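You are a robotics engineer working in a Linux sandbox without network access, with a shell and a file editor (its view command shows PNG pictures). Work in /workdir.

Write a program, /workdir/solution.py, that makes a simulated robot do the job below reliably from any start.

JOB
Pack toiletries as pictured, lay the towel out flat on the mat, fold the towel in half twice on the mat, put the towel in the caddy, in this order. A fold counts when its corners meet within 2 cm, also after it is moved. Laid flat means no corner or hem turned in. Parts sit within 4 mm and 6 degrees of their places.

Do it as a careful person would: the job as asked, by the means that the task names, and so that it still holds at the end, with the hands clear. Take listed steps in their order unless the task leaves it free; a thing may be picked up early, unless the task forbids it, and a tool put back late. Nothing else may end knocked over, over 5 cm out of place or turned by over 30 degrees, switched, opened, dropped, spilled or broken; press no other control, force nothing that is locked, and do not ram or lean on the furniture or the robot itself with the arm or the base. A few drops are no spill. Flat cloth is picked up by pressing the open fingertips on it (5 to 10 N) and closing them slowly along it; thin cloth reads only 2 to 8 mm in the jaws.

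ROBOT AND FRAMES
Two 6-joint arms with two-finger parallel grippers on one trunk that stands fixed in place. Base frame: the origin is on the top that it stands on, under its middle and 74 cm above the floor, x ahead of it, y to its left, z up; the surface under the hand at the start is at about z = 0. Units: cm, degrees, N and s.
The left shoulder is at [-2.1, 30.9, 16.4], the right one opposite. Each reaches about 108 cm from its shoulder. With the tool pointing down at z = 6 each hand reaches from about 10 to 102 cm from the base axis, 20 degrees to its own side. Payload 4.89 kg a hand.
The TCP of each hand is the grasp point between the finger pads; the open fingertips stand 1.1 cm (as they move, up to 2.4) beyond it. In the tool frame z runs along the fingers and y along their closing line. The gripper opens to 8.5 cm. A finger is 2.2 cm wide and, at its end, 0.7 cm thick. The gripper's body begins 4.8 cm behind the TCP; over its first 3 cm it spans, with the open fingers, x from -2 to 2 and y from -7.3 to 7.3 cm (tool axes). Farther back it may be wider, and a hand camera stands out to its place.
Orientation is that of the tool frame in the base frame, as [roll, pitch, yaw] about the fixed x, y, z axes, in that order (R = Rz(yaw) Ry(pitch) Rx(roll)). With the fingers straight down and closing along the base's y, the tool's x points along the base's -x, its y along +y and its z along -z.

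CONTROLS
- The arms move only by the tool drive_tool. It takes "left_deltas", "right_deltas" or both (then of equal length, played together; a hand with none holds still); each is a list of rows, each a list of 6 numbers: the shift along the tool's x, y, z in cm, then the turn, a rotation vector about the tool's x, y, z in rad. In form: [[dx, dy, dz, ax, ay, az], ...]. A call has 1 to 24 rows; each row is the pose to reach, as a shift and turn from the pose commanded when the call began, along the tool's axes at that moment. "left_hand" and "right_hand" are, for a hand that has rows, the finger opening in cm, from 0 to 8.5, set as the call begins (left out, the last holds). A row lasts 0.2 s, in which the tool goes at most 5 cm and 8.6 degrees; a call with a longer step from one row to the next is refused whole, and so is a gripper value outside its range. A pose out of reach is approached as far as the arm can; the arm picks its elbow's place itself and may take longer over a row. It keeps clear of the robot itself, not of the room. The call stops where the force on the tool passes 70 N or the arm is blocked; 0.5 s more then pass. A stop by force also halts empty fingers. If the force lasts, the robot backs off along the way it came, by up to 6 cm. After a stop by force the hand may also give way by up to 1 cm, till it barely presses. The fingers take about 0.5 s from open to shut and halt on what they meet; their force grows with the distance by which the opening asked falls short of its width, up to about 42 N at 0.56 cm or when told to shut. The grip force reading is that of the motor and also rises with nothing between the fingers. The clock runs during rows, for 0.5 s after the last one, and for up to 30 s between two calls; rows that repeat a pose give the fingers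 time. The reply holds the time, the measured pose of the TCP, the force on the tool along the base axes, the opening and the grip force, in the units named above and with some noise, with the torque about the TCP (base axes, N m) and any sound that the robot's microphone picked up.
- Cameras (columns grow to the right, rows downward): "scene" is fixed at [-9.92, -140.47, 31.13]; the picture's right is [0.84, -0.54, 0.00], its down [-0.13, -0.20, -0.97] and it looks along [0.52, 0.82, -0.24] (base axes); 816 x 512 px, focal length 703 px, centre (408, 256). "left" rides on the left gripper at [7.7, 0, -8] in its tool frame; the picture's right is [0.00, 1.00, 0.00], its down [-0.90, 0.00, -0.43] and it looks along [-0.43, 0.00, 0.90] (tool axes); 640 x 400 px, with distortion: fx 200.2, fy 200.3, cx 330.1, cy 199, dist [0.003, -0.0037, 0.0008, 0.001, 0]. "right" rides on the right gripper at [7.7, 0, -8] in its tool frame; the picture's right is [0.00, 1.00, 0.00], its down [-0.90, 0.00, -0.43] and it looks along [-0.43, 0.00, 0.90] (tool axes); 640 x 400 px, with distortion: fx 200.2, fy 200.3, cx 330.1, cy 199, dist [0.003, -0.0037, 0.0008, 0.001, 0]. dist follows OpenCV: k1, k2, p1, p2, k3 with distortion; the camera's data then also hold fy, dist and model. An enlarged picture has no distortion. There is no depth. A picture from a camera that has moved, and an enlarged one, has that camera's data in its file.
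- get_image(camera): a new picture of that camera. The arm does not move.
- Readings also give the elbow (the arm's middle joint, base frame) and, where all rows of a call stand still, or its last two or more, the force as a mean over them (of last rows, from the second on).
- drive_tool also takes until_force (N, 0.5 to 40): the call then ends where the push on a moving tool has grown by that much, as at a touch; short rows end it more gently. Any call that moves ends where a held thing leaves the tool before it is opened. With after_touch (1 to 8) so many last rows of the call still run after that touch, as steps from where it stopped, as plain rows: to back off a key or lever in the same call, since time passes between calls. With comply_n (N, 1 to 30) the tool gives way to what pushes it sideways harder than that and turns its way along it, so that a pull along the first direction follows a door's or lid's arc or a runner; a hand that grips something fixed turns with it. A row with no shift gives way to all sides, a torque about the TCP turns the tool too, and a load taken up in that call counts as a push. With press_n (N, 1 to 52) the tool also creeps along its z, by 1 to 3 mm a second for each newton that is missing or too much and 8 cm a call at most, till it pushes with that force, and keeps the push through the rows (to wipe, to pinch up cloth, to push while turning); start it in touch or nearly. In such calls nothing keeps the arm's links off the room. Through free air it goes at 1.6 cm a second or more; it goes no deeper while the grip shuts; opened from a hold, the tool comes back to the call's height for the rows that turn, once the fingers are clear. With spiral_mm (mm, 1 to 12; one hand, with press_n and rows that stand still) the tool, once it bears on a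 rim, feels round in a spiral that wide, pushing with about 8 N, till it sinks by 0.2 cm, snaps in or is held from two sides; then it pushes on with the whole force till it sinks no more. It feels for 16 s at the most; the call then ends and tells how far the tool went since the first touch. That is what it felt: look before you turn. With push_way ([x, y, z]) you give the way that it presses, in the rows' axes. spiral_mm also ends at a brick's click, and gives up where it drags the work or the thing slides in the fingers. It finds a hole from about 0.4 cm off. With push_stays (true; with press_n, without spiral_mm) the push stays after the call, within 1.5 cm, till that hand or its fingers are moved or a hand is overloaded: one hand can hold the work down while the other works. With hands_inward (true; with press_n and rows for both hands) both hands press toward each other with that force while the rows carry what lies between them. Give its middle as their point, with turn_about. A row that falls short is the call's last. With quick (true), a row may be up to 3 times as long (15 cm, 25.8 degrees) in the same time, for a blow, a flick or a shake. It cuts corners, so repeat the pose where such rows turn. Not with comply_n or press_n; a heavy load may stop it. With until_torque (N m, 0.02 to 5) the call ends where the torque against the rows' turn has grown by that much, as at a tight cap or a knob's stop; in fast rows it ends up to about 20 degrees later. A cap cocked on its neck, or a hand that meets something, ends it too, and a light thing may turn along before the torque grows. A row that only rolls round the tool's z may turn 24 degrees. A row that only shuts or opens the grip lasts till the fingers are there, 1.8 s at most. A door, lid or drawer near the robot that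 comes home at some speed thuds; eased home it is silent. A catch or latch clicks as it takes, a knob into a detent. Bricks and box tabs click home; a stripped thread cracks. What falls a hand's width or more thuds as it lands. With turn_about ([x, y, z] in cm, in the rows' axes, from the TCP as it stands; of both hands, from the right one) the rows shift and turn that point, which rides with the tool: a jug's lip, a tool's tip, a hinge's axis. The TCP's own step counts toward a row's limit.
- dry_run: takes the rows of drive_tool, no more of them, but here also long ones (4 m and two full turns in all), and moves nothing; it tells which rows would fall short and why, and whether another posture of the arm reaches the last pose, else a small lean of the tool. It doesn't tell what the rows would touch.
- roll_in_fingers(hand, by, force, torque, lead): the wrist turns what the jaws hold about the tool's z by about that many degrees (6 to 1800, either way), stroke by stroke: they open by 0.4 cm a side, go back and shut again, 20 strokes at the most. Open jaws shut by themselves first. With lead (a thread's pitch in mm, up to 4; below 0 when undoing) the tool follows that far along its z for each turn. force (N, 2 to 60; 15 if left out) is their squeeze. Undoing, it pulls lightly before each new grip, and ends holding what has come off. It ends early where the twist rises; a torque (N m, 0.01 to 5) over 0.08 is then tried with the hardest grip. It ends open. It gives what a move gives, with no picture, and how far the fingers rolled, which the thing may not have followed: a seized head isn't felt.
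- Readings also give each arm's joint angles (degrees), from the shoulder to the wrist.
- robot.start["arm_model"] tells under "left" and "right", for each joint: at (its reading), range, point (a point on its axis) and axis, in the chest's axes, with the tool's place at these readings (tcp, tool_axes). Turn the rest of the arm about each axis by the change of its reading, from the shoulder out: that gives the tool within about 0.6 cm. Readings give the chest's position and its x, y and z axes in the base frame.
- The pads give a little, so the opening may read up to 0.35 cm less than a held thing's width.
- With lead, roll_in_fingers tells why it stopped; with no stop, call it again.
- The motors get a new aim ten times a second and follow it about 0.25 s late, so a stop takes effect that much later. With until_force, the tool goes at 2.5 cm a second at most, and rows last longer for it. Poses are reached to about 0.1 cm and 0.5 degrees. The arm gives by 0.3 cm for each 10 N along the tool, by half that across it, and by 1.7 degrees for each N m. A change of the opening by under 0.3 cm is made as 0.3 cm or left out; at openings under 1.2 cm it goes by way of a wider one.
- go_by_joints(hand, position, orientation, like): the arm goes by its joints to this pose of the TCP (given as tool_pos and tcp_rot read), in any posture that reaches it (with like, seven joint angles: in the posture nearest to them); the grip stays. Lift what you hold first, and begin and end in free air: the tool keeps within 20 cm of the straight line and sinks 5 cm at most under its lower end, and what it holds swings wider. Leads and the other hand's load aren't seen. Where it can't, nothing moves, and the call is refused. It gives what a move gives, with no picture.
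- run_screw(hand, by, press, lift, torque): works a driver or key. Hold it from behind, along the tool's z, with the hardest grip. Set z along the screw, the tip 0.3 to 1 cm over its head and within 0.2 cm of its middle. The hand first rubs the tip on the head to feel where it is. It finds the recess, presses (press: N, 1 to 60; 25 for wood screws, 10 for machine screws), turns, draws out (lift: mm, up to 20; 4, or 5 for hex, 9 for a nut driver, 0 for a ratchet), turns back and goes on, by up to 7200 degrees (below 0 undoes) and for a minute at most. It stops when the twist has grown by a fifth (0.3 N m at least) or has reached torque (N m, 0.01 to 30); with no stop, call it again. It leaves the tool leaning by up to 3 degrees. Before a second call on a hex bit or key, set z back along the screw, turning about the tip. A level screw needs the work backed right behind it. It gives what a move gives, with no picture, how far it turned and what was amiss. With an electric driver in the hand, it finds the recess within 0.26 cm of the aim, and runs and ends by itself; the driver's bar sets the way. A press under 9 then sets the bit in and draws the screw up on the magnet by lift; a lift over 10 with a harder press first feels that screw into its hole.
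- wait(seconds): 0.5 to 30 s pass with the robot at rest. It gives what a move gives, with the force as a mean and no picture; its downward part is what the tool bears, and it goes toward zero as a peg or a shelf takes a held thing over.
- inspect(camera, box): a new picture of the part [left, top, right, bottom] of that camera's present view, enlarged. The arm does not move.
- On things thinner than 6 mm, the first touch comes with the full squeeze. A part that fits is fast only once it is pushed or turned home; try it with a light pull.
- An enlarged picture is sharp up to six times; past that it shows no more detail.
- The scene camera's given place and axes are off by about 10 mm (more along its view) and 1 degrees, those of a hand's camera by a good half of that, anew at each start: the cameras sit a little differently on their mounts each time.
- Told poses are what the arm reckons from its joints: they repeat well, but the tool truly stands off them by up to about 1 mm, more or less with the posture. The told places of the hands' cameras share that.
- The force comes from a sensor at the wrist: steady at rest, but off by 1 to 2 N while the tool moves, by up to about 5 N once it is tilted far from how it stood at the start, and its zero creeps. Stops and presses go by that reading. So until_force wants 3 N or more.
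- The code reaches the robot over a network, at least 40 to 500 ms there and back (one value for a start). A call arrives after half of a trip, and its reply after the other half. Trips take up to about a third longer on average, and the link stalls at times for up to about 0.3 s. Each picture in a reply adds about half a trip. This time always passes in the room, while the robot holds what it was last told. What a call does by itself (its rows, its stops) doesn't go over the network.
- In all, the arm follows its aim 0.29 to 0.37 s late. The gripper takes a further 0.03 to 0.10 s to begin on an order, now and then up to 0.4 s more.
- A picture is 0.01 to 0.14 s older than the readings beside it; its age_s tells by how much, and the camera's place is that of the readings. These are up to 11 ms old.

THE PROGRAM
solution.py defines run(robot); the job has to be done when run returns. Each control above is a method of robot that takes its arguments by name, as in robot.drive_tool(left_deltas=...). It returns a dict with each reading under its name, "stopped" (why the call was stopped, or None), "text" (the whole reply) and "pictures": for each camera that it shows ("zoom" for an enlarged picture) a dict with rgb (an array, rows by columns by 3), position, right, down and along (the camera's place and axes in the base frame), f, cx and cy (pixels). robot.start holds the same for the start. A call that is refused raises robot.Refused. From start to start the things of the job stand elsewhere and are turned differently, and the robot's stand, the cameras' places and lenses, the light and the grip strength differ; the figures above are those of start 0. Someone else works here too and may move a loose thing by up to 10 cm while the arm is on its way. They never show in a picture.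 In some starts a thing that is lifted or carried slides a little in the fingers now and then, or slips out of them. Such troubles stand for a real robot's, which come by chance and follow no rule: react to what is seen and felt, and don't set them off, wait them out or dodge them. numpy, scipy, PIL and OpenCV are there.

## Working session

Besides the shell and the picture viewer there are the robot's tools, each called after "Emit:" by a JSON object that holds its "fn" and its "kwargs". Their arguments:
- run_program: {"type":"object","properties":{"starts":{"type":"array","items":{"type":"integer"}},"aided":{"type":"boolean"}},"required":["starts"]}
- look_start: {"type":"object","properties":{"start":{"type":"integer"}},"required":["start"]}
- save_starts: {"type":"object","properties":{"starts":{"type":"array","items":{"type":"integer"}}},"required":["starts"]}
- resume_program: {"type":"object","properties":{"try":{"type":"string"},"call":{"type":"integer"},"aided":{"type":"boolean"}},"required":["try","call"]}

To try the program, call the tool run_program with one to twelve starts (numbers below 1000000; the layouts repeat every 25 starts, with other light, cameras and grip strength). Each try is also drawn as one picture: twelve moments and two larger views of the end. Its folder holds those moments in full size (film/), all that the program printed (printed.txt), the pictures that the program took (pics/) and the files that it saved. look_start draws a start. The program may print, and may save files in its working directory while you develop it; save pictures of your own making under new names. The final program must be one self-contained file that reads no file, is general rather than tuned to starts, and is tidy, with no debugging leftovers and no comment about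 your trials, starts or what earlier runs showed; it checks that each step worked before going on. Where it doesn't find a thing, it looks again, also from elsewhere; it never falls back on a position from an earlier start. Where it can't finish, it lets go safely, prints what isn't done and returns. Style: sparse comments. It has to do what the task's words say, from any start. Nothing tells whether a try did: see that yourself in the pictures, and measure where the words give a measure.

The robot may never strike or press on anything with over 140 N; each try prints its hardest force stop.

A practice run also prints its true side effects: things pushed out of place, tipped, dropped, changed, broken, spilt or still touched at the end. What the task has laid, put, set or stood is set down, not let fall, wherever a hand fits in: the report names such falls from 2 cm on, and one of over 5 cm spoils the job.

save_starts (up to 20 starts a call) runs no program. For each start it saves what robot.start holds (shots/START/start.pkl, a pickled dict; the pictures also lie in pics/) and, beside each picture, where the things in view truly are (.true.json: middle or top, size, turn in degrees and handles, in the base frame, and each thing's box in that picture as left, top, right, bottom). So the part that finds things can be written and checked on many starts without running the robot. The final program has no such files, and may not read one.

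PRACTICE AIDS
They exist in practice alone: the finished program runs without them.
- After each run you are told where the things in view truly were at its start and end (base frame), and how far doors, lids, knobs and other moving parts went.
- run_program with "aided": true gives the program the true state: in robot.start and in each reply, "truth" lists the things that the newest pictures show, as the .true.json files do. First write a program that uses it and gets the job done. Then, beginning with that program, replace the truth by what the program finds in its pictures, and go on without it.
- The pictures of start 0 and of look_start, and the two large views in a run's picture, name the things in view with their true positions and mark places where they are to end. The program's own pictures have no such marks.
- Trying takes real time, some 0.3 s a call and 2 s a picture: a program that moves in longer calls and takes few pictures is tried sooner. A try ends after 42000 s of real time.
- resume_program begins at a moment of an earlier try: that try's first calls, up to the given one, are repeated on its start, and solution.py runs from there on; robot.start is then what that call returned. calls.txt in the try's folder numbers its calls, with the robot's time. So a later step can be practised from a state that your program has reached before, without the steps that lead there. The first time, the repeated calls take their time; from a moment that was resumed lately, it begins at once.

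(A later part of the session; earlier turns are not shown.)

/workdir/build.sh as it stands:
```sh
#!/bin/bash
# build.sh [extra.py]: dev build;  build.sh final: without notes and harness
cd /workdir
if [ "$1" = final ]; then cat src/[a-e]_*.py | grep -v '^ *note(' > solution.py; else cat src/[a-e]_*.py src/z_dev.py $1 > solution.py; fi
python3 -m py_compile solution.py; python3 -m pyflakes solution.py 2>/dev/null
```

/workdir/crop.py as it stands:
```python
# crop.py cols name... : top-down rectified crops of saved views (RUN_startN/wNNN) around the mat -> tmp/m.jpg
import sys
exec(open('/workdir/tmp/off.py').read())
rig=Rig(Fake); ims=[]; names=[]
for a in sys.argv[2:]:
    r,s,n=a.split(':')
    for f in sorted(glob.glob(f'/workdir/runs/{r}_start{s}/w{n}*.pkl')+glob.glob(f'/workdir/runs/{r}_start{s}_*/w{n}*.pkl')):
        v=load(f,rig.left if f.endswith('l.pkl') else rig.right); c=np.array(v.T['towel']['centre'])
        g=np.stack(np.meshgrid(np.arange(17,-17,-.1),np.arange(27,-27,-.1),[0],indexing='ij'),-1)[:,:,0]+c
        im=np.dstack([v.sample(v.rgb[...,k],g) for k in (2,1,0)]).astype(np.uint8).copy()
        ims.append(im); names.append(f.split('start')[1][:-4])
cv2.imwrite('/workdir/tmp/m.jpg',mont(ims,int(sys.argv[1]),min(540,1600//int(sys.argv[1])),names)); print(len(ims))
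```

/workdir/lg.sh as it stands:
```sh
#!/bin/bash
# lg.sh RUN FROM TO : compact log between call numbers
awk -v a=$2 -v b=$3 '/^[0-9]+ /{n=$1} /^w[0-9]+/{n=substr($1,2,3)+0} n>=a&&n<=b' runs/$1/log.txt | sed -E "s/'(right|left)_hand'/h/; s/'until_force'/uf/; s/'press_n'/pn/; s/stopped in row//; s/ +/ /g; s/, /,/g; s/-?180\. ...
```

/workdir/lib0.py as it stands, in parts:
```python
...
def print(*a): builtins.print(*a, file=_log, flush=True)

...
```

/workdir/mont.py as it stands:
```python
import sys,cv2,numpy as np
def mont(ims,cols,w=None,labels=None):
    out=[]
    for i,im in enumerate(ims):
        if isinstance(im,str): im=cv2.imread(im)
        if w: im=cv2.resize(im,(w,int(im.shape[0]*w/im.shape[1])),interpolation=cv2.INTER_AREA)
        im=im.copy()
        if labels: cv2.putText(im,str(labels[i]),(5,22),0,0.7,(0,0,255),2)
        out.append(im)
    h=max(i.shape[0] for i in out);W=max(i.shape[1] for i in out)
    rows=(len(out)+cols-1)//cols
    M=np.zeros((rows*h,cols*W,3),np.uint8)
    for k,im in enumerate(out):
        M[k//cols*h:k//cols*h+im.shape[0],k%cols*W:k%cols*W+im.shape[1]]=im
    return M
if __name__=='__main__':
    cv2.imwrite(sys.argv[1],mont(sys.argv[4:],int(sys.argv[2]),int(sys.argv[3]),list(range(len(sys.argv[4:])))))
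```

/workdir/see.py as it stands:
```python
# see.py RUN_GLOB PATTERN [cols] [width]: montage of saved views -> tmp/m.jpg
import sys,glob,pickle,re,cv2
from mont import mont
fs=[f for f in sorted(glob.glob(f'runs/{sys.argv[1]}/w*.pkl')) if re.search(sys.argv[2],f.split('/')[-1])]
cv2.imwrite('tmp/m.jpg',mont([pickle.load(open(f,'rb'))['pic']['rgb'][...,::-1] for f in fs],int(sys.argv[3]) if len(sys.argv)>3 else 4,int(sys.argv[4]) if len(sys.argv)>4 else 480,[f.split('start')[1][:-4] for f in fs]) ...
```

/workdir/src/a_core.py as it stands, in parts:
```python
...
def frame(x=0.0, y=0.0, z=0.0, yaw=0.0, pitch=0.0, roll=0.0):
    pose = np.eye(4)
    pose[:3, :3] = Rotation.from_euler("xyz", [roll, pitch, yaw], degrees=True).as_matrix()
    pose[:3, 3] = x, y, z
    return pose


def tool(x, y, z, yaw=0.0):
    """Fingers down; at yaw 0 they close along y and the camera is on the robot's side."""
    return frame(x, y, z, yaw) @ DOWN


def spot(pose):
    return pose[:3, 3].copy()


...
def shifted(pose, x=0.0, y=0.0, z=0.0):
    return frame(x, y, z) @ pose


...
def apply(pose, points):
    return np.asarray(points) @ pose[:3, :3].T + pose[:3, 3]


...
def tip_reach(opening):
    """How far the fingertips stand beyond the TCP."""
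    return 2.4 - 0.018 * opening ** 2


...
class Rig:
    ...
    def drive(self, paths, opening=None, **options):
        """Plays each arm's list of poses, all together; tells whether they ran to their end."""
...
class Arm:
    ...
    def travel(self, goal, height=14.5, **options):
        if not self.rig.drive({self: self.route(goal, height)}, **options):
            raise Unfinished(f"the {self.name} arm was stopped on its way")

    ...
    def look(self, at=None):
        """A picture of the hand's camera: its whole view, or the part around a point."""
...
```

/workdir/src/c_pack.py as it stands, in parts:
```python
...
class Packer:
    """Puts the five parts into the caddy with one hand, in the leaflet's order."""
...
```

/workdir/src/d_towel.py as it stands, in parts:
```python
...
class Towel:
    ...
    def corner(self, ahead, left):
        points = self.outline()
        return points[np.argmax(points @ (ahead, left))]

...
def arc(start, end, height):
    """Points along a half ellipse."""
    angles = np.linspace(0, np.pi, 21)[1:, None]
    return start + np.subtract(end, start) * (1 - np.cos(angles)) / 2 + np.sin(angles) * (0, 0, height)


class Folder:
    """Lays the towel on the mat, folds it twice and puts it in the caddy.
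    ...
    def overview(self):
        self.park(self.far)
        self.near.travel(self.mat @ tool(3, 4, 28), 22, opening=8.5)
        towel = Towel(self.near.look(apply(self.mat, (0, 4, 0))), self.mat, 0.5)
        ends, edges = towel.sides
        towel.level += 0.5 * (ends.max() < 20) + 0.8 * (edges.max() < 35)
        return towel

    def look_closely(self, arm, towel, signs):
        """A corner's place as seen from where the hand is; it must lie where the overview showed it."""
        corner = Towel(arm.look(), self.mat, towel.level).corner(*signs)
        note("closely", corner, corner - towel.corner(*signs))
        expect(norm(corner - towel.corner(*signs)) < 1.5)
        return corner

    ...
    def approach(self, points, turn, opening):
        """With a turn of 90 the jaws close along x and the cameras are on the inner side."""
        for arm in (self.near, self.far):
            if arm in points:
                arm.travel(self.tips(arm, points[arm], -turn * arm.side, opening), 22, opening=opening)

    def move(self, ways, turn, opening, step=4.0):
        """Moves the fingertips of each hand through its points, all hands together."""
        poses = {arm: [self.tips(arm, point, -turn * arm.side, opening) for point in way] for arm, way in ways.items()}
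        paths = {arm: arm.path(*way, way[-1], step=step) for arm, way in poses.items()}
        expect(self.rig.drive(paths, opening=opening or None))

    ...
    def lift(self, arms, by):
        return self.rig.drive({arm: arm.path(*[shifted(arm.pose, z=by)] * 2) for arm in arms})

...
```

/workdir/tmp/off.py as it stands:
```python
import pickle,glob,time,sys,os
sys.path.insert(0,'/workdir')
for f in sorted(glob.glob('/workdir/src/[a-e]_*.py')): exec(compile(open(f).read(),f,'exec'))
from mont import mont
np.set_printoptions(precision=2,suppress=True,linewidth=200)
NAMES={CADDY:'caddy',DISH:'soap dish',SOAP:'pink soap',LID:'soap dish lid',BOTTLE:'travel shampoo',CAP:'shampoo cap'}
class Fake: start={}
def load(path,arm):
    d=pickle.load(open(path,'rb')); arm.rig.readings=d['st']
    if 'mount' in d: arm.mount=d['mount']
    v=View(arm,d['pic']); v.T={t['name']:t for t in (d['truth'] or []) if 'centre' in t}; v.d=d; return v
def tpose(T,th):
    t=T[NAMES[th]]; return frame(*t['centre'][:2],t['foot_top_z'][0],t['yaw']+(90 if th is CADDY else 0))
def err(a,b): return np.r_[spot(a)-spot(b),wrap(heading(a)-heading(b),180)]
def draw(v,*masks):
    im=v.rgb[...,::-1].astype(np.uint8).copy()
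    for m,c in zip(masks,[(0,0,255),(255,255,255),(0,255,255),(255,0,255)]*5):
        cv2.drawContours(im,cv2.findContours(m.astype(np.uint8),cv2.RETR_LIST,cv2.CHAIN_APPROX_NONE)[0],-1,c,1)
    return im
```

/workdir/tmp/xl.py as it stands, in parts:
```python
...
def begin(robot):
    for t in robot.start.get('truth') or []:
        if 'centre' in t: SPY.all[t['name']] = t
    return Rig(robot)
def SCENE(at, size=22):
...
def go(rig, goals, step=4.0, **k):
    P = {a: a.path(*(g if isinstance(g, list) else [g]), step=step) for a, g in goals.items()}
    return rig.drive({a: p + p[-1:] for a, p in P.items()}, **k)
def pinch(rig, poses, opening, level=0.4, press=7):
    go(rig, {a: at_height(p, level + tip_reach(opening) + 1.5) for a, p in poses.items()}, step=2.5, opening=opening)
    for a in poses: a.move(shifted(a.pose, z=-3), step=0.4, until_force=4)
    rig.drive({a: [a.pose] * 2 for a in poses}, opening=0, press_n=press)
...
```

View /workdir/tmp/m.jpg

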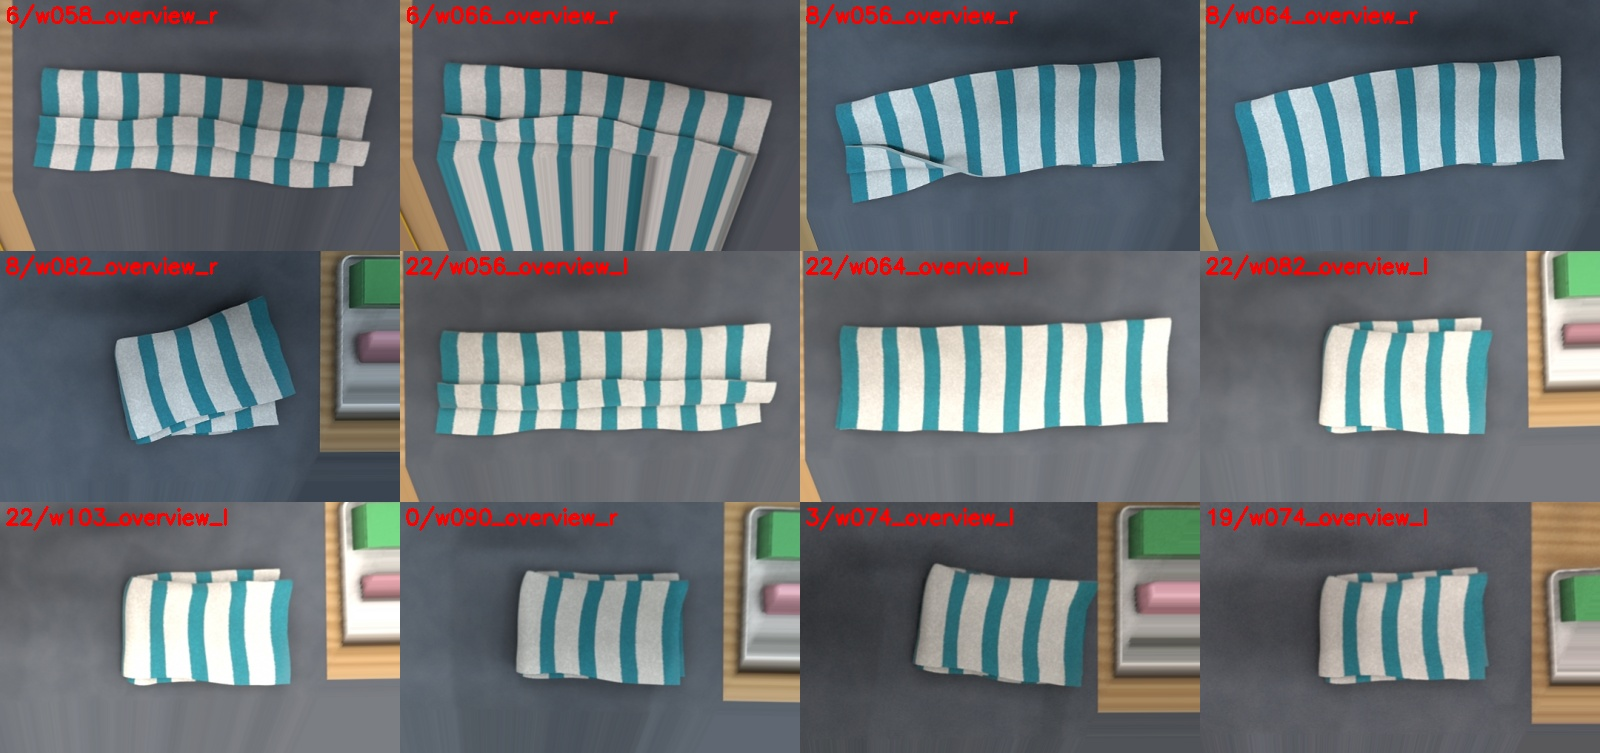

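```bash
cd /workdir
cat tmp/xl.py | head -70; ./lg.sh 032_start6 40 58 170
```

```text
def TW(): return np.array(SPY.all['towel']['own_corners'])
def TRUE(name):
    return SPY.all.get(name) or [t for t in SPY.truth if t['name'] == name][0]
def begin(robot):
    for t in robot.start.get('truth') or []:
        if 'centre' in t: SPY.all[t['name']] = t
    return Rig(robot)
def SCENE(at, size=22):
    global _SP
    if '_SP' not in globals(): _SP = SPY.get_image(camera='scene')['pictures']['scene']
    p = _SP
    d = np.array(at) - p['position']; z = d @ p['along']
    u, v = p['cx'] + p['f'] * (d @ p['right']) / z, p['cy'] + p['f'] * (d @ p['down']) / z
    H, W = p['rgb'].shape[:2]; w = min(W / 2, size * p['f'] / z); h = w * H / W
    u = np.clip(u, w, W - w); v = np.clip(v, h, H - h)
    r = SPY.inspect(camera='scene', box=[int(u - w), int(v - h), int(u + w), int(v + h)])
    pickle.dump(dict(pic=r['pictures']['zoom']), open(f'w{SPY.n:03d}_scene.pkl', 'wb'))
def go(rig, goals, step=4.0, **k):
    P = {a: a.path(*(g if isinstance(g, list) else [g]), step=step) for a, g in goals.items()}
    return rig.drive({a: p + p[-1:] for a, p in P.items()}, **k)
def pinch(rig, poses, opening, level=0.4, press=7):
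    go(rig, {a: at_height(p, level + tip_reach(opening) + 1.5) for a, p in poses.items()}, step=2.5, opening=opening)
    for a in poses: a.move(shifted(a.pose, z=-3), step=0.4, until_force=4)
    rig.drive({a: [a.pose] * 2 for a in poses}, opening=0, press_n=press)
def axes():
    c = TW(); left = unit((c[0] + c[3] - c[1] - c[2]) * (1, 1, 0)); ahead = np.cross(left, (0, 0, 1)); return c, ahead, left, bearing(ahead)
def rub(arm, at, by, yaw=0, z=None, force=2, opening=0, tag='', level=0.6):
    P = arm.within_reach(tool(*at[:2], level + 1 + tip_reach(opening), yaw)); before = TW()
    arm.travel(P, 7, opening=opening)
    if z is not None:
        arm.move(at_height(P, z + tip_reach(opening)), step=0.8)
        arm.move(shifted(at_height(P, z + tip_reach(opening)), *by[:2]), step=0.5)
    else:
        arm.move(shifted(arm.pose, z=-3), step=0.5, until_force=3)
        arm.move(shifted(arm.pose, *by[:2]), step=0.5 if norm(by) < 4 else 1.2, press_n=force)
    zz = arm.pose[2, 3] - tip_reach(opening); F = arm.reading('contact_force')
    arm.rise(3)
    note('RUB', tag, np.round(by[:2], 1), 'z', z, zz, 'F', force, F, 'moved', (TW() - before)[:, :2].round(1).tolist())
def park(arm, y):
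    arm.travel(tool(36, max(y + 50, 45), 32) if arm.side > 0 else tool(40, min(y - 45, -45), 28), 26)
def setup(robot):
    rig = begin(robot); L, R = rig.left, rig.right
    rig.drive({arm: arm.path(tool(*arm.pose[:2, 3], 38)) for arm in (L, R)})
    y = [t for t in robot.start['truth'] if t['name'] == 'mat'][0]['top'][1]
    park(L, y); R.travel(tool(40, min(y - 45, -45), 28), 38)
    return rig, y
def ends(rig, insets, opening, dx=0, alpha=0, z=8):
    L, R = rig.left, rig.right; c, ahead, left, yaw = axes()
    pts = {L: (c[0] + c[3]) / 2 - insets[0] * left, R: (c[1] + c[2]) / 2 + insets[1] * left}
    return {a: tool(*(pts[a] + dx * ahead)[:2], z, yaw - 90 * a.side + alpha) for a in (R, L)}
def flatten(rig, y):
    c, ahead, left, yaw = axes()
    P = ends(rig, (15, 2.5), 7)
    for a in P: a.travel(P[a], 24, opening=7)
    go(rig, {a: at_height(P[a], 3.4) for a in P})
    for a in P: a.move(shifted(a.pose, z=-3), step=0.4, until_force=3)
    M = frame(42, y) @ inv(frame(*c.mean(0)[:2], 0, yaw))
    go(rig, {a: M @ a.pose for a in P}, step=1.2, press_n=5)
    go(rig, {a: shifted(a.pose, z=5) for a in P})
    note('STAGE flat')
def hang_fold(rig, inset=3, opening=7, dx=0, alpha=0):
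    c, ahead, left, yaw = axes()
    P = ends(rig, (inset, inset), opening); Q = ends(rig, (inset, inset), opening, dx, alpha)
    go(rig, Q, opening=opening)
    pinch(rig, Q, opening)
    go(rig, {a: shifted(a.pose, z=0.6) for a in P})
    go(rig, {a: at_height(P[a], 17.5) for a in P}, step=1.5)
    go(rig, {a: [at_height(shifted(P[a], *x * ahead), z) for x, z in ((-11, 17.5), (-9, 15), (-3, 10), (5, 4))] for a in P}, step=1.5)
    rig.drive({a: [a.pose] * 2 for a in P}, opening=8.5)
    go(rig, {a: shifted(a.pose, z=8) for a in P}, step=2.5)
40 touch l t=94.8 p=[52.5,-13.11,3.62] r=[-179.7,0.1,89.9] F=[-0.1,0.6,0.2] o=4.85 g=0.1 {h: 4.8,'left_hand': 4.8} 
40 touch r t=94.8 p=[51.19,-52.36,3.67] r=[-90.2] F=[0.1,-0.5,0.5] o=4.8 g=0.0 {h: 4.8,'left_hand': 4.8} 
41 touch r t=96.3 p=[51.23,-52.38,2.75] r=[-90.2] F=[0.1,-0.3,2.2] o=4.85 g=0.1 {uf: 3.5} STOP row 5 (right hand): touch 
42 touch l t=97.8 p=[52.45,-13.11,2.72] r=[-179.6,0.1,89.9] F=[-1.1,0.5,2.5] o=4.85 g=0.1 {uf: 3.5} STOP row 5 (left hand): touch 
43 pinch l t=100.5 p=[52.49,-13.2,2.96] r=[180.0,0.2,89.8] F=[0.1,0.2,7.8] o=0.43 g=24.6 {pn: 7,h: 0.0,'left_hand': 0.0} 
43 pinch r t=100.5 p=[51.24,-52.35,3.0] r=[-90.2] F=[-2.3,1.0,5.3] o=0.53 g=17.4 {pn: 7,h: 0.0,'left_hand': 0.0} 
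 = towel [[30.3,-8.8,0.5],[28.7,-52.9,0.4],[52.6,-54.9,0.3],[54.2,-10.9,0.4]] 2.1 0.94
44 lift l t=101.7 p=[52.47,-13.16,3.2] r=[89.8] F=[-0.4,-0.2,-0.4] o=0.43 g=24.8 
44 lift r t=101.7 p=[51.22,-52.35,3.32] r=[-90.2] F=[-0.5,0.6,0.1] o=0.48 g=16.3 
 = towel [[30.3,-8.8,0.5],[28.7,-52.9,0.4],[52.6,-54.8,0.3],[54.2,-10.9,0.4]] 2.4 0.94
45 bring_over l t=106.6 p=[37.62,-11.9,5.6] r=[89.8] F=[-0.3,-0.2,-0.1] o=0.43 g=24.7 
45 bring_over r t=106.6 p=[36.11,-51.16,5.55] r=[-90.2] F=[0.0,0.5,0.1] o=0.48 g=16.2 
 = towel [[30.1,-8.8,0.5],[28.7,-52.9,0.4],[37.2,-53.4,1.7],[38.9,-9.7,1.8]] 4.6 0.52
w046_aim_r
 # WIDTH r [7.35 1.72] 13.39
w047_aim_l
 # WIDTH l [ 7.71 -2.98] 13.74
48 bring_over l t=110.5 p=[37.13,-11.96,5.5] r=[89.8] F=[-0.2,-0.2,0.0] o=0.43 g=25.2 
48 bring_over r t=110.5 p=[36.25,-51.17,5.49] r=[-90.2] F=[0.5,0.5,0.9] o=0.48 g=16.4 
 = towel [[30.1,-8.8,0.5],[28.7,-52.8,0.4],[37.3,-53.5,1.6],[38.4,-9.7,1.7]] 4.5 0.52
w049_aim_r
 # WIDTH r [7.34 1.68] 13.49
w050_aim_l
 # WIDTH l [ 7.09 -3.11] 13.51
51 bring_over l t=112.1 p=[37.14,-11.96,5.5] r=[89.8] F=[-0.2,0.0,0.0] o=4.56 g=0.1 {h: 4.5,'left_hand': 4.5} 
51 bring_over r t=112.1 p=[36.25,-51.17,5.48] r=[-90.2] F=[0.6,0.4,0.7] o=4.49 g=0.1 {h: 4.5,'left_hand': 4.5} 
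 = towel [[30.1,-8.8,0.5],[28.8,-52.8,0.4],[37.6,-53.3,1.7],[38.5,-10.1,2.0]] 4.1 0.52
52 lift l t=113.4 p=[37.13,-11.96,9.52] r=[89.8] F=[-0.5,0.0,-0.5] o=4.56 g=0.1 
52 lift r t=113.4 p=[36.23,-51.12,9.45] r=[-90.2] F=[0.4,0.2,-1.1] o=4.49 g=0.1 
53 rake l t=116.9 p=[42.55,-15.83,7.18] r=[-179.9] F=[-0.2,0.5,0.0] o=8.04 g=0.2 {h: 8.0,'right_hand': 8.0} 
53 rake r t=116.9 p=[41.37,-45.92,7.3] r=[179.7] F=[0.5,-0.5,0.0] o=7.99 g=0.1 {h: 8.0,'right_hand': 8.0} 
54 rake l t=122.4 p=[32.74,-15.76,7.31] r=[179.5] F=[-0.2,0.4,-0.1] o=8.04 g=0.1 {h: 8.0,'right_hand': 8.0} 
54 rake r t=122.4 p=[31.63,-45.92,7.19] r=[179.7] F=[-0.5,-0.3,-0.6] o=7.99 g=0.1 {h: 8.0,'right_hand': 8.0} 
 = towel [[25.1,-8.7,0.5],[22.6,-52.4,0.5],[29.0,-52.8,3.1],[32.2,-10.4,2.1]] 3.1 0.5
55 rake l t=123.3 p=[32.74,-15.76,7.29] r=[179.5] F=[-0.1,0.2,-0.1] o=8.04 g=0.1 
55 rake r t=123.3 p=[31.63,-45.92,7.17] r=[179.7] F=[-0.6,-0.2,-0.5] o=7.99 g=0.0 
56 park l t=128.8 p=[35.99,44.94,32.09] r=[179.8,-0.2,-180.0] F=[-0.5,0.1,-0.4] o=8.04 g=0.1 
57 overview r t=131.9 p=[41.5,-28.86,27.97] r=[179.7] F=[0.0,-0.6,-0.2] o=8.47 g=0.0 {h: 8.5} 
w058_overview_r
 # sides [13.26 13.29] [42.91 44.1 ] [-7.8 1.38 0. -3.43]
 # STAGE once
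 # jog 5.84
```

```bash
cd /workdir && cat > tmp/x8.py <<'E'
def dev_run(robot):
    rig = begin(robot); L, R = rig.left, rig.right; A = (L, R)
    at = spot(R.pose) + (0, 6, -3)
    def S(): SCENE(at, 14)
    S()
    go(rig, {a: shifted(a.pose, z=-1.5) for a in A}, step=0.6); S()
    o = 0.45
    for o2 in (2, 3.5, 5.5):
        go(rig, {a: shifted(a.pose, x=(o2 - o) / 2, z=tip_reach(o2) - tip_reach(o)) for a in A}, opening=o2); o = o2; S()
    go(rig, {a: shifted(a.pose, x=1.5) for a in A}, step=0.6); S()
    for k in range(3):
        go(rig, {a: shifted(a.pose, x=-2.5) for a in A}, step=0.6); S()
E
./build.sh "tmp/ids.py tmp/xl.py tmp/x8.py"
```

```text
(no output)
```

Emit:
{"fn": "resume_program", "kwargs": {"try": "032_start6", "call": 50, "aided": true}}

```text
start 6: the program ran to its end; ended at 124 s after 18 calls; force stops 0; side effects: striped towel is still touched; picture: runs/033_start6/film.png
truly, at the start (base frame, cm): caddy middle [34.5, -92.2, 1.6], turned -89.0 degrees; soap dish middle [30.7, -69.4, 1.3], turned -89.0 degrees; pink soap middle [39.2, -69.3, 1.6], turned -84.0 degrees; travel shampoo middle [45.3, -77.4, 5.1], turned 1.0 degrees; soap dish lid middle [47.5, -69.3, 1.5], turned -89.0 degrees; shampoo cap middle [34.3, -77.5, 1.3], turned 91.0 degrees; towel middle [34.6, -21.3, 0.4], its own corners [[21.6, 2.2, 1.0], [19.6, -41.8, 0.4], [47.1, -44.2, 0.4], [49.1, -0.2, 0.3]], 100% lying open; mat top [38.5, -33.0, 0.2], turned -90.0 degrees; caddy top [29.8, -92.3, 0.4], turned -89.0 degrees; mosquito trap middle [47.0, 4.5, 6.8], turned -90.0 degrees; emergency lantern middle [47.3, 16.4, 7.5], turned -90.0 degrees; green lead middle [32.0, 13.8, 0.2]; yellow lead middle [22.5, 10.3, 0.2]; wifi router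 middle [48.1, 27.8, 7.3], turned -90.0 degrees; white toiletry tray middle [39.2, -71.8, 0.6], turned -89.0 degrees; green small plug middle [34.2, 28.5, 0.5], turned 0.0 degrees
truly, at the end (base frame, cm): caddy middle [34.5, -92.2, 1.6], turned -89.0 degrees; soap dish middle [30.7, -69.4, 1.3], turned -89.0 degrees; pink soap middle [39.2, -69.3, 1.6], turned -84.0 degrees; travel shampoo middle [45.3, -77.4, 5.1], turned 1.0 degrees; soap dish lid middle [47.5, -69.3, 1.5], turned -89.0 degrees; shampoo cap middle [34.3, -77.5, 1.3], turned 91.0 degrees; towel middle [36.3, -31.7, 0.9], its own corners [[29.3, -9.8, 0.5], [27.2, -51.8, 0.4], [36.5, -53.5, 1.3], [38.0, -9.8, 1.4]], 51% lying open; mat top [38.5, -33.0, 0.2], turned -90.0 degrees; caddy top [29.8, -92.3, 0.4], turned -89.0 degrees; mosquito trap middle [47.0, 4.5, 6.8], turned -90.0 degrees; white toiletry tray middle [39.2, -71.8, 0.6], turned -89.0 degrees; yellow lead middle [22.5, 10.3, 0.2]; green lead middle [32.0, 13.8, 0.2]; emergency lantern middle [47.3, 16.4, 7.5], turned -90.0 degrees; yellow small plug middle [24.7, 24.2, 0.6], turned 0.0 degrees; green small plug middle [34.2, 28.5, 0.5], turned 0.0 degrees
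```

```bash
cd /workdir; python3 see.py "033_*" scene 3 520; grep "= towel" runs/033_start6/log.txt
```

```text
9
      = towel [[30.1, -8.8, 0.5], [28.7, -52.8, 0.4], [37.3, -53.5, 1.6], [38.4, -9.7, 1.7]] 4.5 0.52
      = towel [[31.2, -8.7, 0.4], [28.6, -52.8, 0.4], [37.6, -53.5, 1.0], [39.0, -9.9, 1.5]] 3.6 0.51
      = towel [[32.4, -8.7, 0.5], [29.6, -52.8, 0.4], [39.0, -53.5, 1.2], [40.5, -9.9, 1.6]] 3.8 0.5
      = towel [[33.9, -8.8, 0.5], [31.1, -52.8, 0.4], [40.6, -53.5, 1.2], [42.1, -9.9, 1.6]] 3.8 0.51
      = towel [[35.5, -8.8, 0.5], [32.9, -52.8, 0.4], [42.5, -53.5, 1.2], [44.1, -9.9, 1.4]] 2.7 0.5
      = towel [[37.0, -8.8, 0.5], [34.4, -52.8, 0.4], [44.0, -53.6, 1.2], [45.6, -9.9, 1.4]] 2.6 0.51
      = towel [[34.3, -9.7, 0.5], [32.1, -51.9, 0.4], [41.4, -53.6, 1.3], [43.0, -9.8, 1.4]] 2.7 0.5
      = towel [[31.8, -9.8, 0.5], [29.6, -51.7, 0.4], [38.9, -53.5, 1.3], [40.5, -9.8, 1.4]] 2.7 0.51
      = towel [[29.3, -9.8, 0.5], [27.2, -51.8, 0.4], [36.5, -53.5, 1.3], [38.0, -9.8, 1.4]] 2.7 0.51
```

View /workdir/tmp/m.jpg

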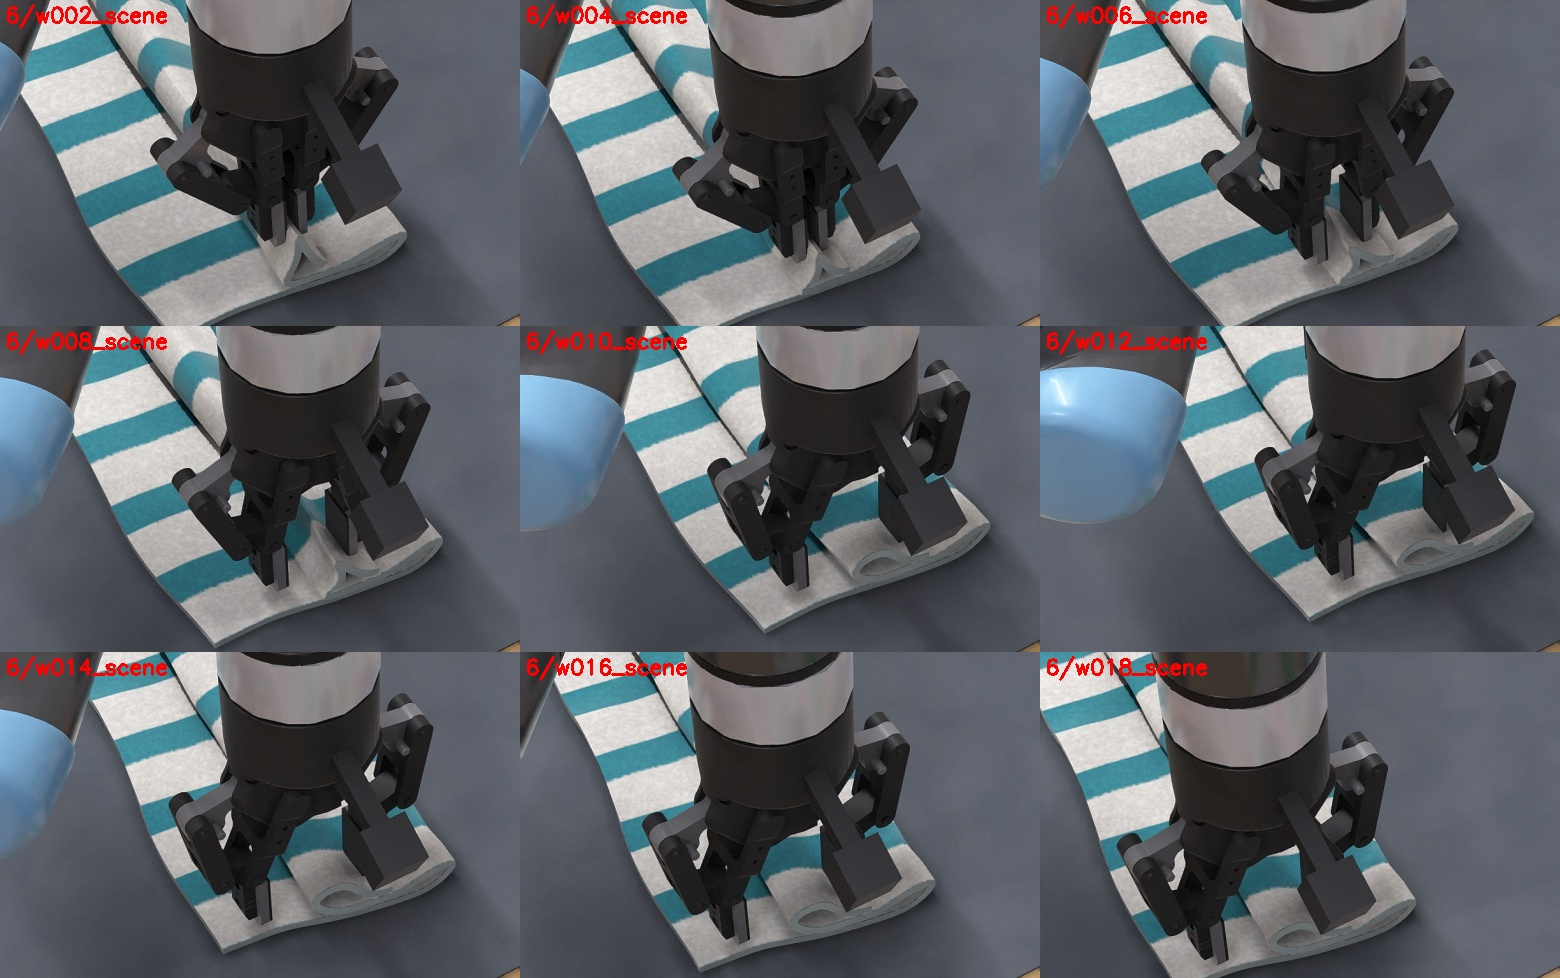

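```bash
cd /workdir && python3 see.py "032_*" "_stow_" 4 400; ./lg.sh 032_start3 78 92 190; ls runs/032_start3/film
```

```text
8
78 touch r t=175.1 p=[34.81,-0.61,4.69] r=[179.9] F=[-0.1,0.6,0.8] o=7.05 g=0.0 {h: 7.0} 
79 touch r t=176.9 p=[34.82,-0.61,3.31] r=[-179.9,0.2,179.9] F=[-0.1,-0.4,3.4] o=7.08 g=0.5 {uf: 3.5} STOP row 6 (right hand): touch 
 = towel [[28.6,-6.3,2.3],[28.6,-4.8,0.4],[28.6,-5.4,1.2],[29.9,-7.3,1.2]] 3.8 0.27
80 pinch r t=180.1 p=[34.91,-0.6,3.91] r=[-179.9] F=[-1.5,-1.0,9.2] o=1.68 g=31.0 {pn: 7,h: 0.0} 
 = towel [[29.9,-5.4,2.0],[29.3,-4.0,0.4],[29.3,-4.5,1.0],[31.1,-6.1,1.2]] 4.9 0.21
81 lift r t=181.2 p=[34.9,-0.58,4.3] r=[-179.9] F=[-0.5,1.1,3.3] o=1.65 g=28.5 
 = towel [[29.8,-5.3,2.1],[29.3,-3.9,0.4],[29.2,-4.3,1.0],[30.9,-5.8,1.0]] 5.3 0.21
82 stow r t=184.1 p=[34.65,11.39,24.34] r=[-179.9] F=[-0.2,0.4,-0.5] o=1.55 g=26.7 
 = towel [[29.1,7.2,21.7],[28.9,9.4,18.6],[28.7,8.9,19.9],[29.9,8.2,18.7]] 25.2 0.1
 = charging chart [63.8,89.0,18.7] -90.0 0
 # STAGE hang
83 stow r t=187.1 p=[40.04,-19.1,24.15] r=[-179.7,0.1,-179.9] F=[0.3,0.3,-0.3] o=1.55 g=26.3 
 = towel [[34.5,-23.2,21.5],[34.3,-21.0,18.4],[34.0,-21.5,19.7],[35.3,-22.2,18.5]] 25.0 0.09
w084_stow_r
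85 stow r t=191.2 p=[36.53,-40.57,22.31] r=[164.9,0.1,90.3] F=[-1.2,0.4,0.0] o=1.48 g=22.8 
 = towel [[33.0,-35.0,18.5],[35.5,-34.9,15.8],[34.4,-34.7,17.0],[34.1,-35.9,15.9]] 22.8 0.1
86 stow r t=196.8 p=[30.51,-40.62,5.15] r=[-131.8,-0.1,89.9] F=[2.9,1.7,1.0] o=1.2 g=31.0 
 = towel [[25.7,-35.0,6.5],[23.9,-34.7,2.3],[24.9,-34.2,4.9],[23.5,-36.0,4.3]] 6.6 0.19
87 stow r t=198.9 p=[30.43,-40.61,5.33] r=[-174.1,0.3,90.0] F=[-1.8,0.3,8.5] o=1.12 g=28.2 
 = towel [[26.2,-35.0,4.9],[24.9,-34.9,1.2],[25.7,-34.5,3.7],[24.6,-36.3,2.8]] 6.3 0.19
88 stow r t=200.2 p=[30.39,-40.65,5.41] r=[-174.2,0.2,90.0] F=[-1.9,1.0,6.4] o=1.12 g=27.3 {pn: 6} 
 = towel [[26.2,-35.0,4.8],[25.0,-34.9,1.1],[25.7,-34.4,3.6],[24.6,-36.3,2.6]] 6.4 0.19
89 stow r t=201.9 p=[30.37,-40.64,4.82] r=[-174.1,-0.3,90.0] F=[-0.2,0.2,0.2] o=8.53 g=0.1 {pn: 6,h: 8.5} 
 = towel [[21.6,-33.9,2.3],[20.8,-34.5,0.8],[22.0,-33.7,1.3],[20.1,-35.7,1.6]] 4.7 0.26
90 rise r t=203.4 p=[30.31,-40.53,14.79] r=[-174.1,-0.3,90.0] F=[-0.1,0.4,0.1] o=8.53 g=0.1 
91 stow r t=205.1 p=[34.19,-40.63,16.4] r=[90.6] F=[-0.7,1.0,0.0] o=8.53 g=0.1 
w092_stow_r
 # STAGE stowed
00_0s.png
01_16s.png
02_35s.png
03_58s.png
04_72s.png
05_88s.png
06_100s.png
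07_116s.png
08_136s.png
09_169s.png
10_191s.png
11_205s.png
```

View /workdir/tmp/m.jpg

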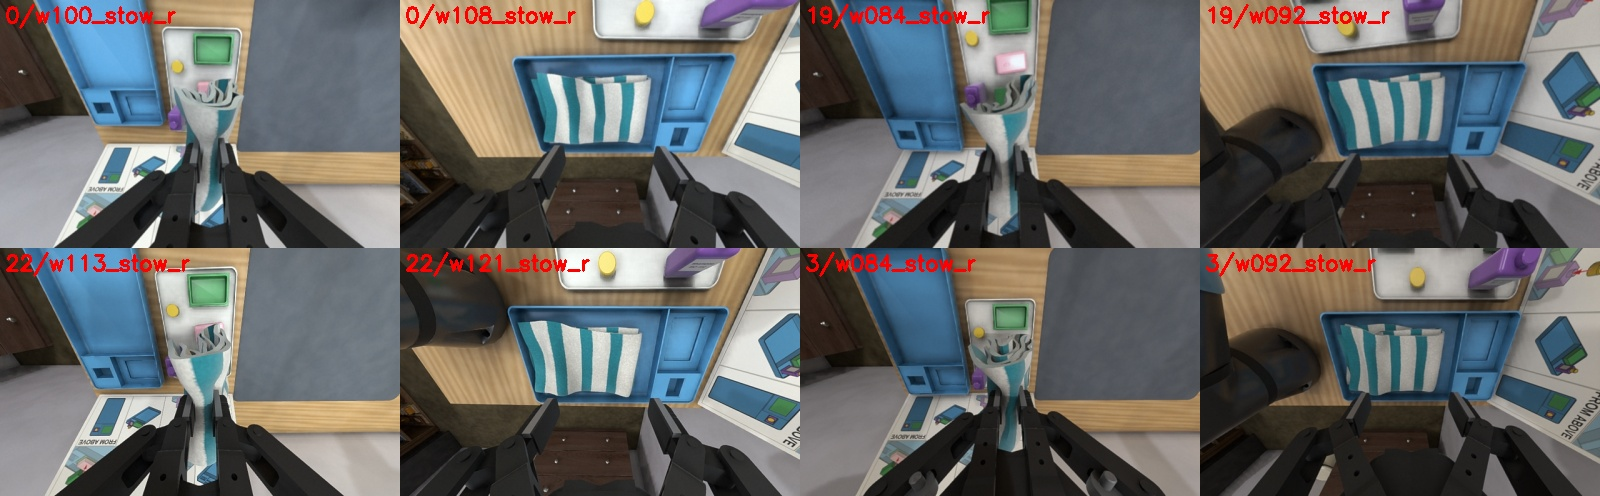

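```bash
cd /workdir && cat > tr.py <<'E'
# tr.py RUN_startN FROM TO: per call, hand and corners relative to c1
import sys,re,ast,numpy as np
np.set_printoptions(precision=1,suppress=True,floatmode='fixed')
n=0;cur=''
for l in open(f'runs/{sys.argv[1]}/log.txt'):
    m=re.match(r'(\d+) (\S+) (\S) .*p=(\[.*?\]).* o=(\S+)',l)
    if m: n=int(m.group(1)); cur=m
    if l.startswith('      = towel') and int(sys.argv[2])<=n<=int(sys.argv[3]):
        c=np.array(ast.literal_eval(l[l.index('[['):l.index(']]')+2])); p=np.array(eval(cur.group(4)))
        print(re.sub(r'\[ ','[',re.sub(' +',' ',f'{n} {cur.group(2)[:6]} o{cur.group(5)} c1 {c[1][:2]} h {p-c[1]} c0 {c[0]-c[1]} c2 {c[2]-c[1]} c3-c0 {c[3]-c[0]} top {l[l.index("]]")+2:].split()[0]}')))
E
for s in 3 19; do python3 tr.py 032_start$s 59 73; echo; done; python3 tr.py 032_start0 73 88;  python3 see.py "032_start19" "w0(6|7)" 3 520
```

```text
60 touch o5.05 c1 [29.7 -3.5] h [3.0 39.1 2.5] c0 [-2.6 43.4 0.0] c2 [0.1 -0.5 0.9] c3-c0 [0.7 -1.3 1.8] top 2.3
61 pinch o0.72 c1 [29.6 -2.0] h [3.1 37.6 2.8] c0 [-2.2 40.8 -0.1] c2 [0.1 -0.5 0.9] c3-c0 [0.5 -1.0 1.0] top 4.0
62 lift o0.65 c1 [29.6 -2.0] h [2.9 37.6 3.1] c0 [-2.2 40.8 -0.1] c2 [0.1 -0.5 0.9] c3-c0 [0.5 -0.7 1.2] top 4.1
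63 bring_ o0.65 c1 [29.6 -2.0] h [5.5 8.4 7.0] c0 [-1.6 8.9 4.1] c2 [0.1 -0.5 0.9] c3-c0 [2.9 2.6 0.9] top 7.5
65 bring_ o0.65 c1 [29.6 -2.0] h [5.5 7.5 7.1] c0 [-1.6 8.1 4.1] c2 [0.1 -0.5 0.9] c3-c0 [2.8 2.4 1.0] top 7.5
67 bring_ o4.53 c1 [29.6 -2.0] h [5.5 7.5 7.1] c0 [-2.6 8.4 2.6] c2 [0.1 -0.5 0.8] c3-c0 [1.5 0.0 1.0] top 4.9
70 rake o5.53 c1 [28.6 -4.8] h [7.1 5.0 4.0] c0 [0.0 -1.5 2.0] c2 [0.0 -0.6 0.8] c3-c0 [1.5 -1.1 -0.8] top 4.6
71 rake o5.53 c1 [28.6 -4.8] h [7.1 5.0 9.4] c0 [-0.1 -1.5 1.7] c2 [0.0 -0.5 0.7] c3-c0 [1.4 -1.0 -1.0] top 3.8

61 pinch o0.72 c1 [29.6 3.3] h [4.2 37.6 2.8] c0 [-0.7 40.9 0.0] c2 [-0.1 -0.3 0.7] c3-c0 [0.5 -0.1 1.2] top 4.0
62 lift o0.68 c1 [29.6 3.3] h [4.2 37.6 3.3] c0 [-0.7 40.7 0.0] c2 [-0.1 -0.3 0.7] c3-c0 [0.2 0.0 1.4] top 4.3
63 bring_ o0.64 c1 [29.6 3.3] h [5.7 8.1 7.0] c0 [-1.7 9.0 4.5] c2 [-0.1 -0.3 0.7] c3-c0 [2.7 2.3 0.8] top 7.6
65 bring_ o0.64 c1 [29.6 3.3] h [5.2 7.8 7.1] c0 [-2.1 8.9 4.6] c2 [-0.1 -0.3 0.7] c3-c0 [2.7 2.1 0.7] top 7.7
67 bring_ o4.52 c1 [29.6 3.3] h [5.3 7.8 7.1] c0 [-2.7 10.1 3.7] c2 [-0.1 -0.3 0.7] c3-c0 [2.8 0.7 1.7] top 6.6
68 lift o4.52 c1 [29.6 3.3] h [5.3 7.8 11.0] c0 [-3.5 10.5 2.2] c2 [-0.1 -0.3 0.7] c3-c0 [2.7 0.0 1.0] top 5.8
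70 rake o5.56 c1 [29.6 3.3] h [5.8 2.5 4.0] c0 [-1.4 -0.9 1.6] c2 [-0.1 -0.4 0.6] c3-c0 [1.7 -1.1 -1.0] top 3.4
71 rake o5.56 c1 [29.6 3.3] h [5.8 2.5 9.4] c0 [-1.4 -0.8 1.5] c2 [-0.1 -0.3 0.6] c3-c0 [1.7 -1.1 -0.9] top 3.6

74 touch o5.03 c1 [27.4 -53.8] h [6.6 39.7 2.5] c0 [1.0 43.9 0.0] c2 [0.0 -0.6 0.8] c3-c0 [0.3 -1.3 1.1] top 1.7
75 pinch o0.89 c1 [27.4 -52.1] h [6.6 38.0 2.7] c0 [2.1 41.7 -0.1] c2 [0.0 -0.7 0.8] c3-c0 [0.8 -0.3 0.9] top 2.8
76 lift o0.89 c1 [27.4 -52.1] h [6.5 38.0 3.0] c0 [2.2 41.7 -0.1] c2 [0.0 -0.7 0.8] c3-c0 [0.5 -0.4 1.0] top 3.1
77 bring_ o0.89 c1 [27.4 -52.1] h [5.3 8.5 7.0] c0 [0.4 11.7 3.1] c2 [0.0 -0.7 0.8] c3-c0 [1.0 0.1 1.7] top 7.0
79 bring_ o0.89 c1 [27.4 -52.1] h [5.5 7.2 7.0] c0 [0.6 10.4 3.1] c2 [0.0 -0.7 0.8] c3-c0 [1.0 0.0 1.7] top 7.1
81 bring_ o0.89 c1 [27.4 -52.1] h [5.4 6.6 7.0] c0 [0.6 9.9 3.1] c2 [0.0 -0.7 0.8] c3-c0 [0.9 0.0 1.7] top 7.0
83 bring_ o4.48 c1 [27.4 -52.1] h [5.4 6.6 7.0] c0 [-0.8 8.7 2.5] c2 [0.0 -0.7 0.7] c3-c0 [0.5 -1.6 2.4] top 5.4
86 rake o5.55 c1 [27.4 -52.1] h [6.1 2.2 4.0] c0 [-1.3 -0.8 1.7] c2 [0.0 -0.7 0.6] c3-c0 [1.0 -1.1 -0.7] top 3.4
4
```

View /workdir/tmp/m.jpg

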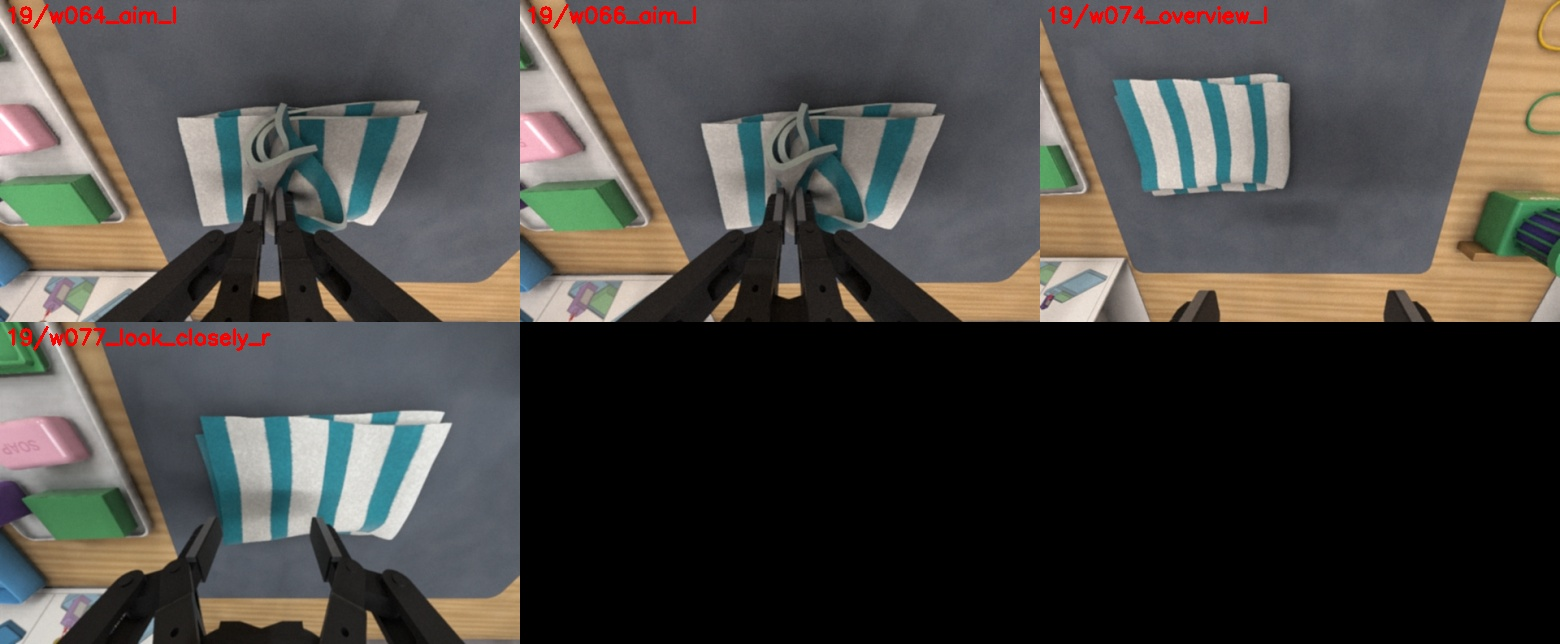

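```bash
cd /workdir && cat > mkstate.py <<'E'
# mkstate.py RUN_startN -> tmp/state.py with resumed(robot) giving a ready Folder
import sys,glob,pickle,re,numpy as np
d='runs/'+sys.argv[1]; M={h:pickle.load(open(sorted(glob.glob(f'{d}/w*_{h}.pkl'))[-1],'rb'))['mount'].round(5).tolist() for h in 'lr'}
log=open(d+'/log.txt').read()
num=lambda pat:[float(x) for x in re.findall(pat,log)[-1].split()]
open('tmp/state.py','w').write(f'''
def resumed(robot):
    rig = begin(robot); rig.left.mount, rig.right.mount = np.array({M['l']}), np.array({M['r']})
    p = Packer(rig.right); p.caddy = frame(*{num(r"# calibrated [^ ]+ .(.*?)]")})
    f = Folder(rig, p); f.mat = frame(*{num(r"# left calibrated [^ ]+ .(.*?)]")})
    f.near, f.far = (rig.left, rig.right) if f.mat[1, 3] > 2 else (rig.right, rig.left)
    return f
''')
E
python3 mkstate.py 032_start0; cat > tmp/x9.py <<'E'
def dev_run(robot):
    f = resumed(robot); rig = f.rig; arm = f.near
    towel = f.overview()
    at = apply(f.mat, (*towel.corner(-1, -1) + (7, 6), 3))
    def S(): SCENE(at, 13)
    S()
    f.approach({arm: (*towel.corner(-1, 1) + (7, -4.2), 6)}, 0, 5)
    grip = f.look_closely(arm, towel, (-1, 1)) + (6.9, -4.1)
    f.pinch({arm: grip}, 2, 0, 5)
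    c = towel.corner(-1, -1) + (0, 1.7)
    way = arc((*grip, 1.2), (*c + (7.2, 7.5), 5.1), 9)
    f.move({arm: way}, 0, 0); S(); arm.look()
    rig.drive({arm: [arm.pose]}, opening=4.5); f.lift([arm], 4); S()
    for k, (y, z) in enumerate([(17, 8), (15, 2.8), (10, 2.8), (7.5, 3.6), (5, 4), (1, 3.6), (1, 12)]):
        f.move({arm: [(*c + (7, y), z)]}, 90, 5.5, 4 if k < 1 else 0.9)
        if k > 1: S()
    arm.travel(f.mat @ tool(*c + (7, -6), 5, 90)); arm.look()
    arm.travel(f.mat @ tool(*c + (-1, 6), 7.5, 0)); arm.look()
E
./build.sh "tmp/ids.py tmp/xl.py tmp/state.py tmp/x9.py"; cat tmp/state.py | cut -c1-150
```

```text
def resumed(robot):
    rig = begin(robot); rig.left.mount, rig.right.mount = np.array([[1.0, 0.0028, -0.00064, 0.4452], [-0.0028, 0.99999, -0.00265, 0.06331], [0.00063, 
    p = Packer(rig.right); p.caddy = frame(*[29.35, -91.38, 0.0, -0.6])
    f = Folder(rig, p); f.mat = frame(*[38.55, -32.93, 0.0, -0.01])
    f.near, f.far = (rig.left, rig.right) if f.mat[1, 3] > 2 else (rig.right, rig.left)
    return f
```

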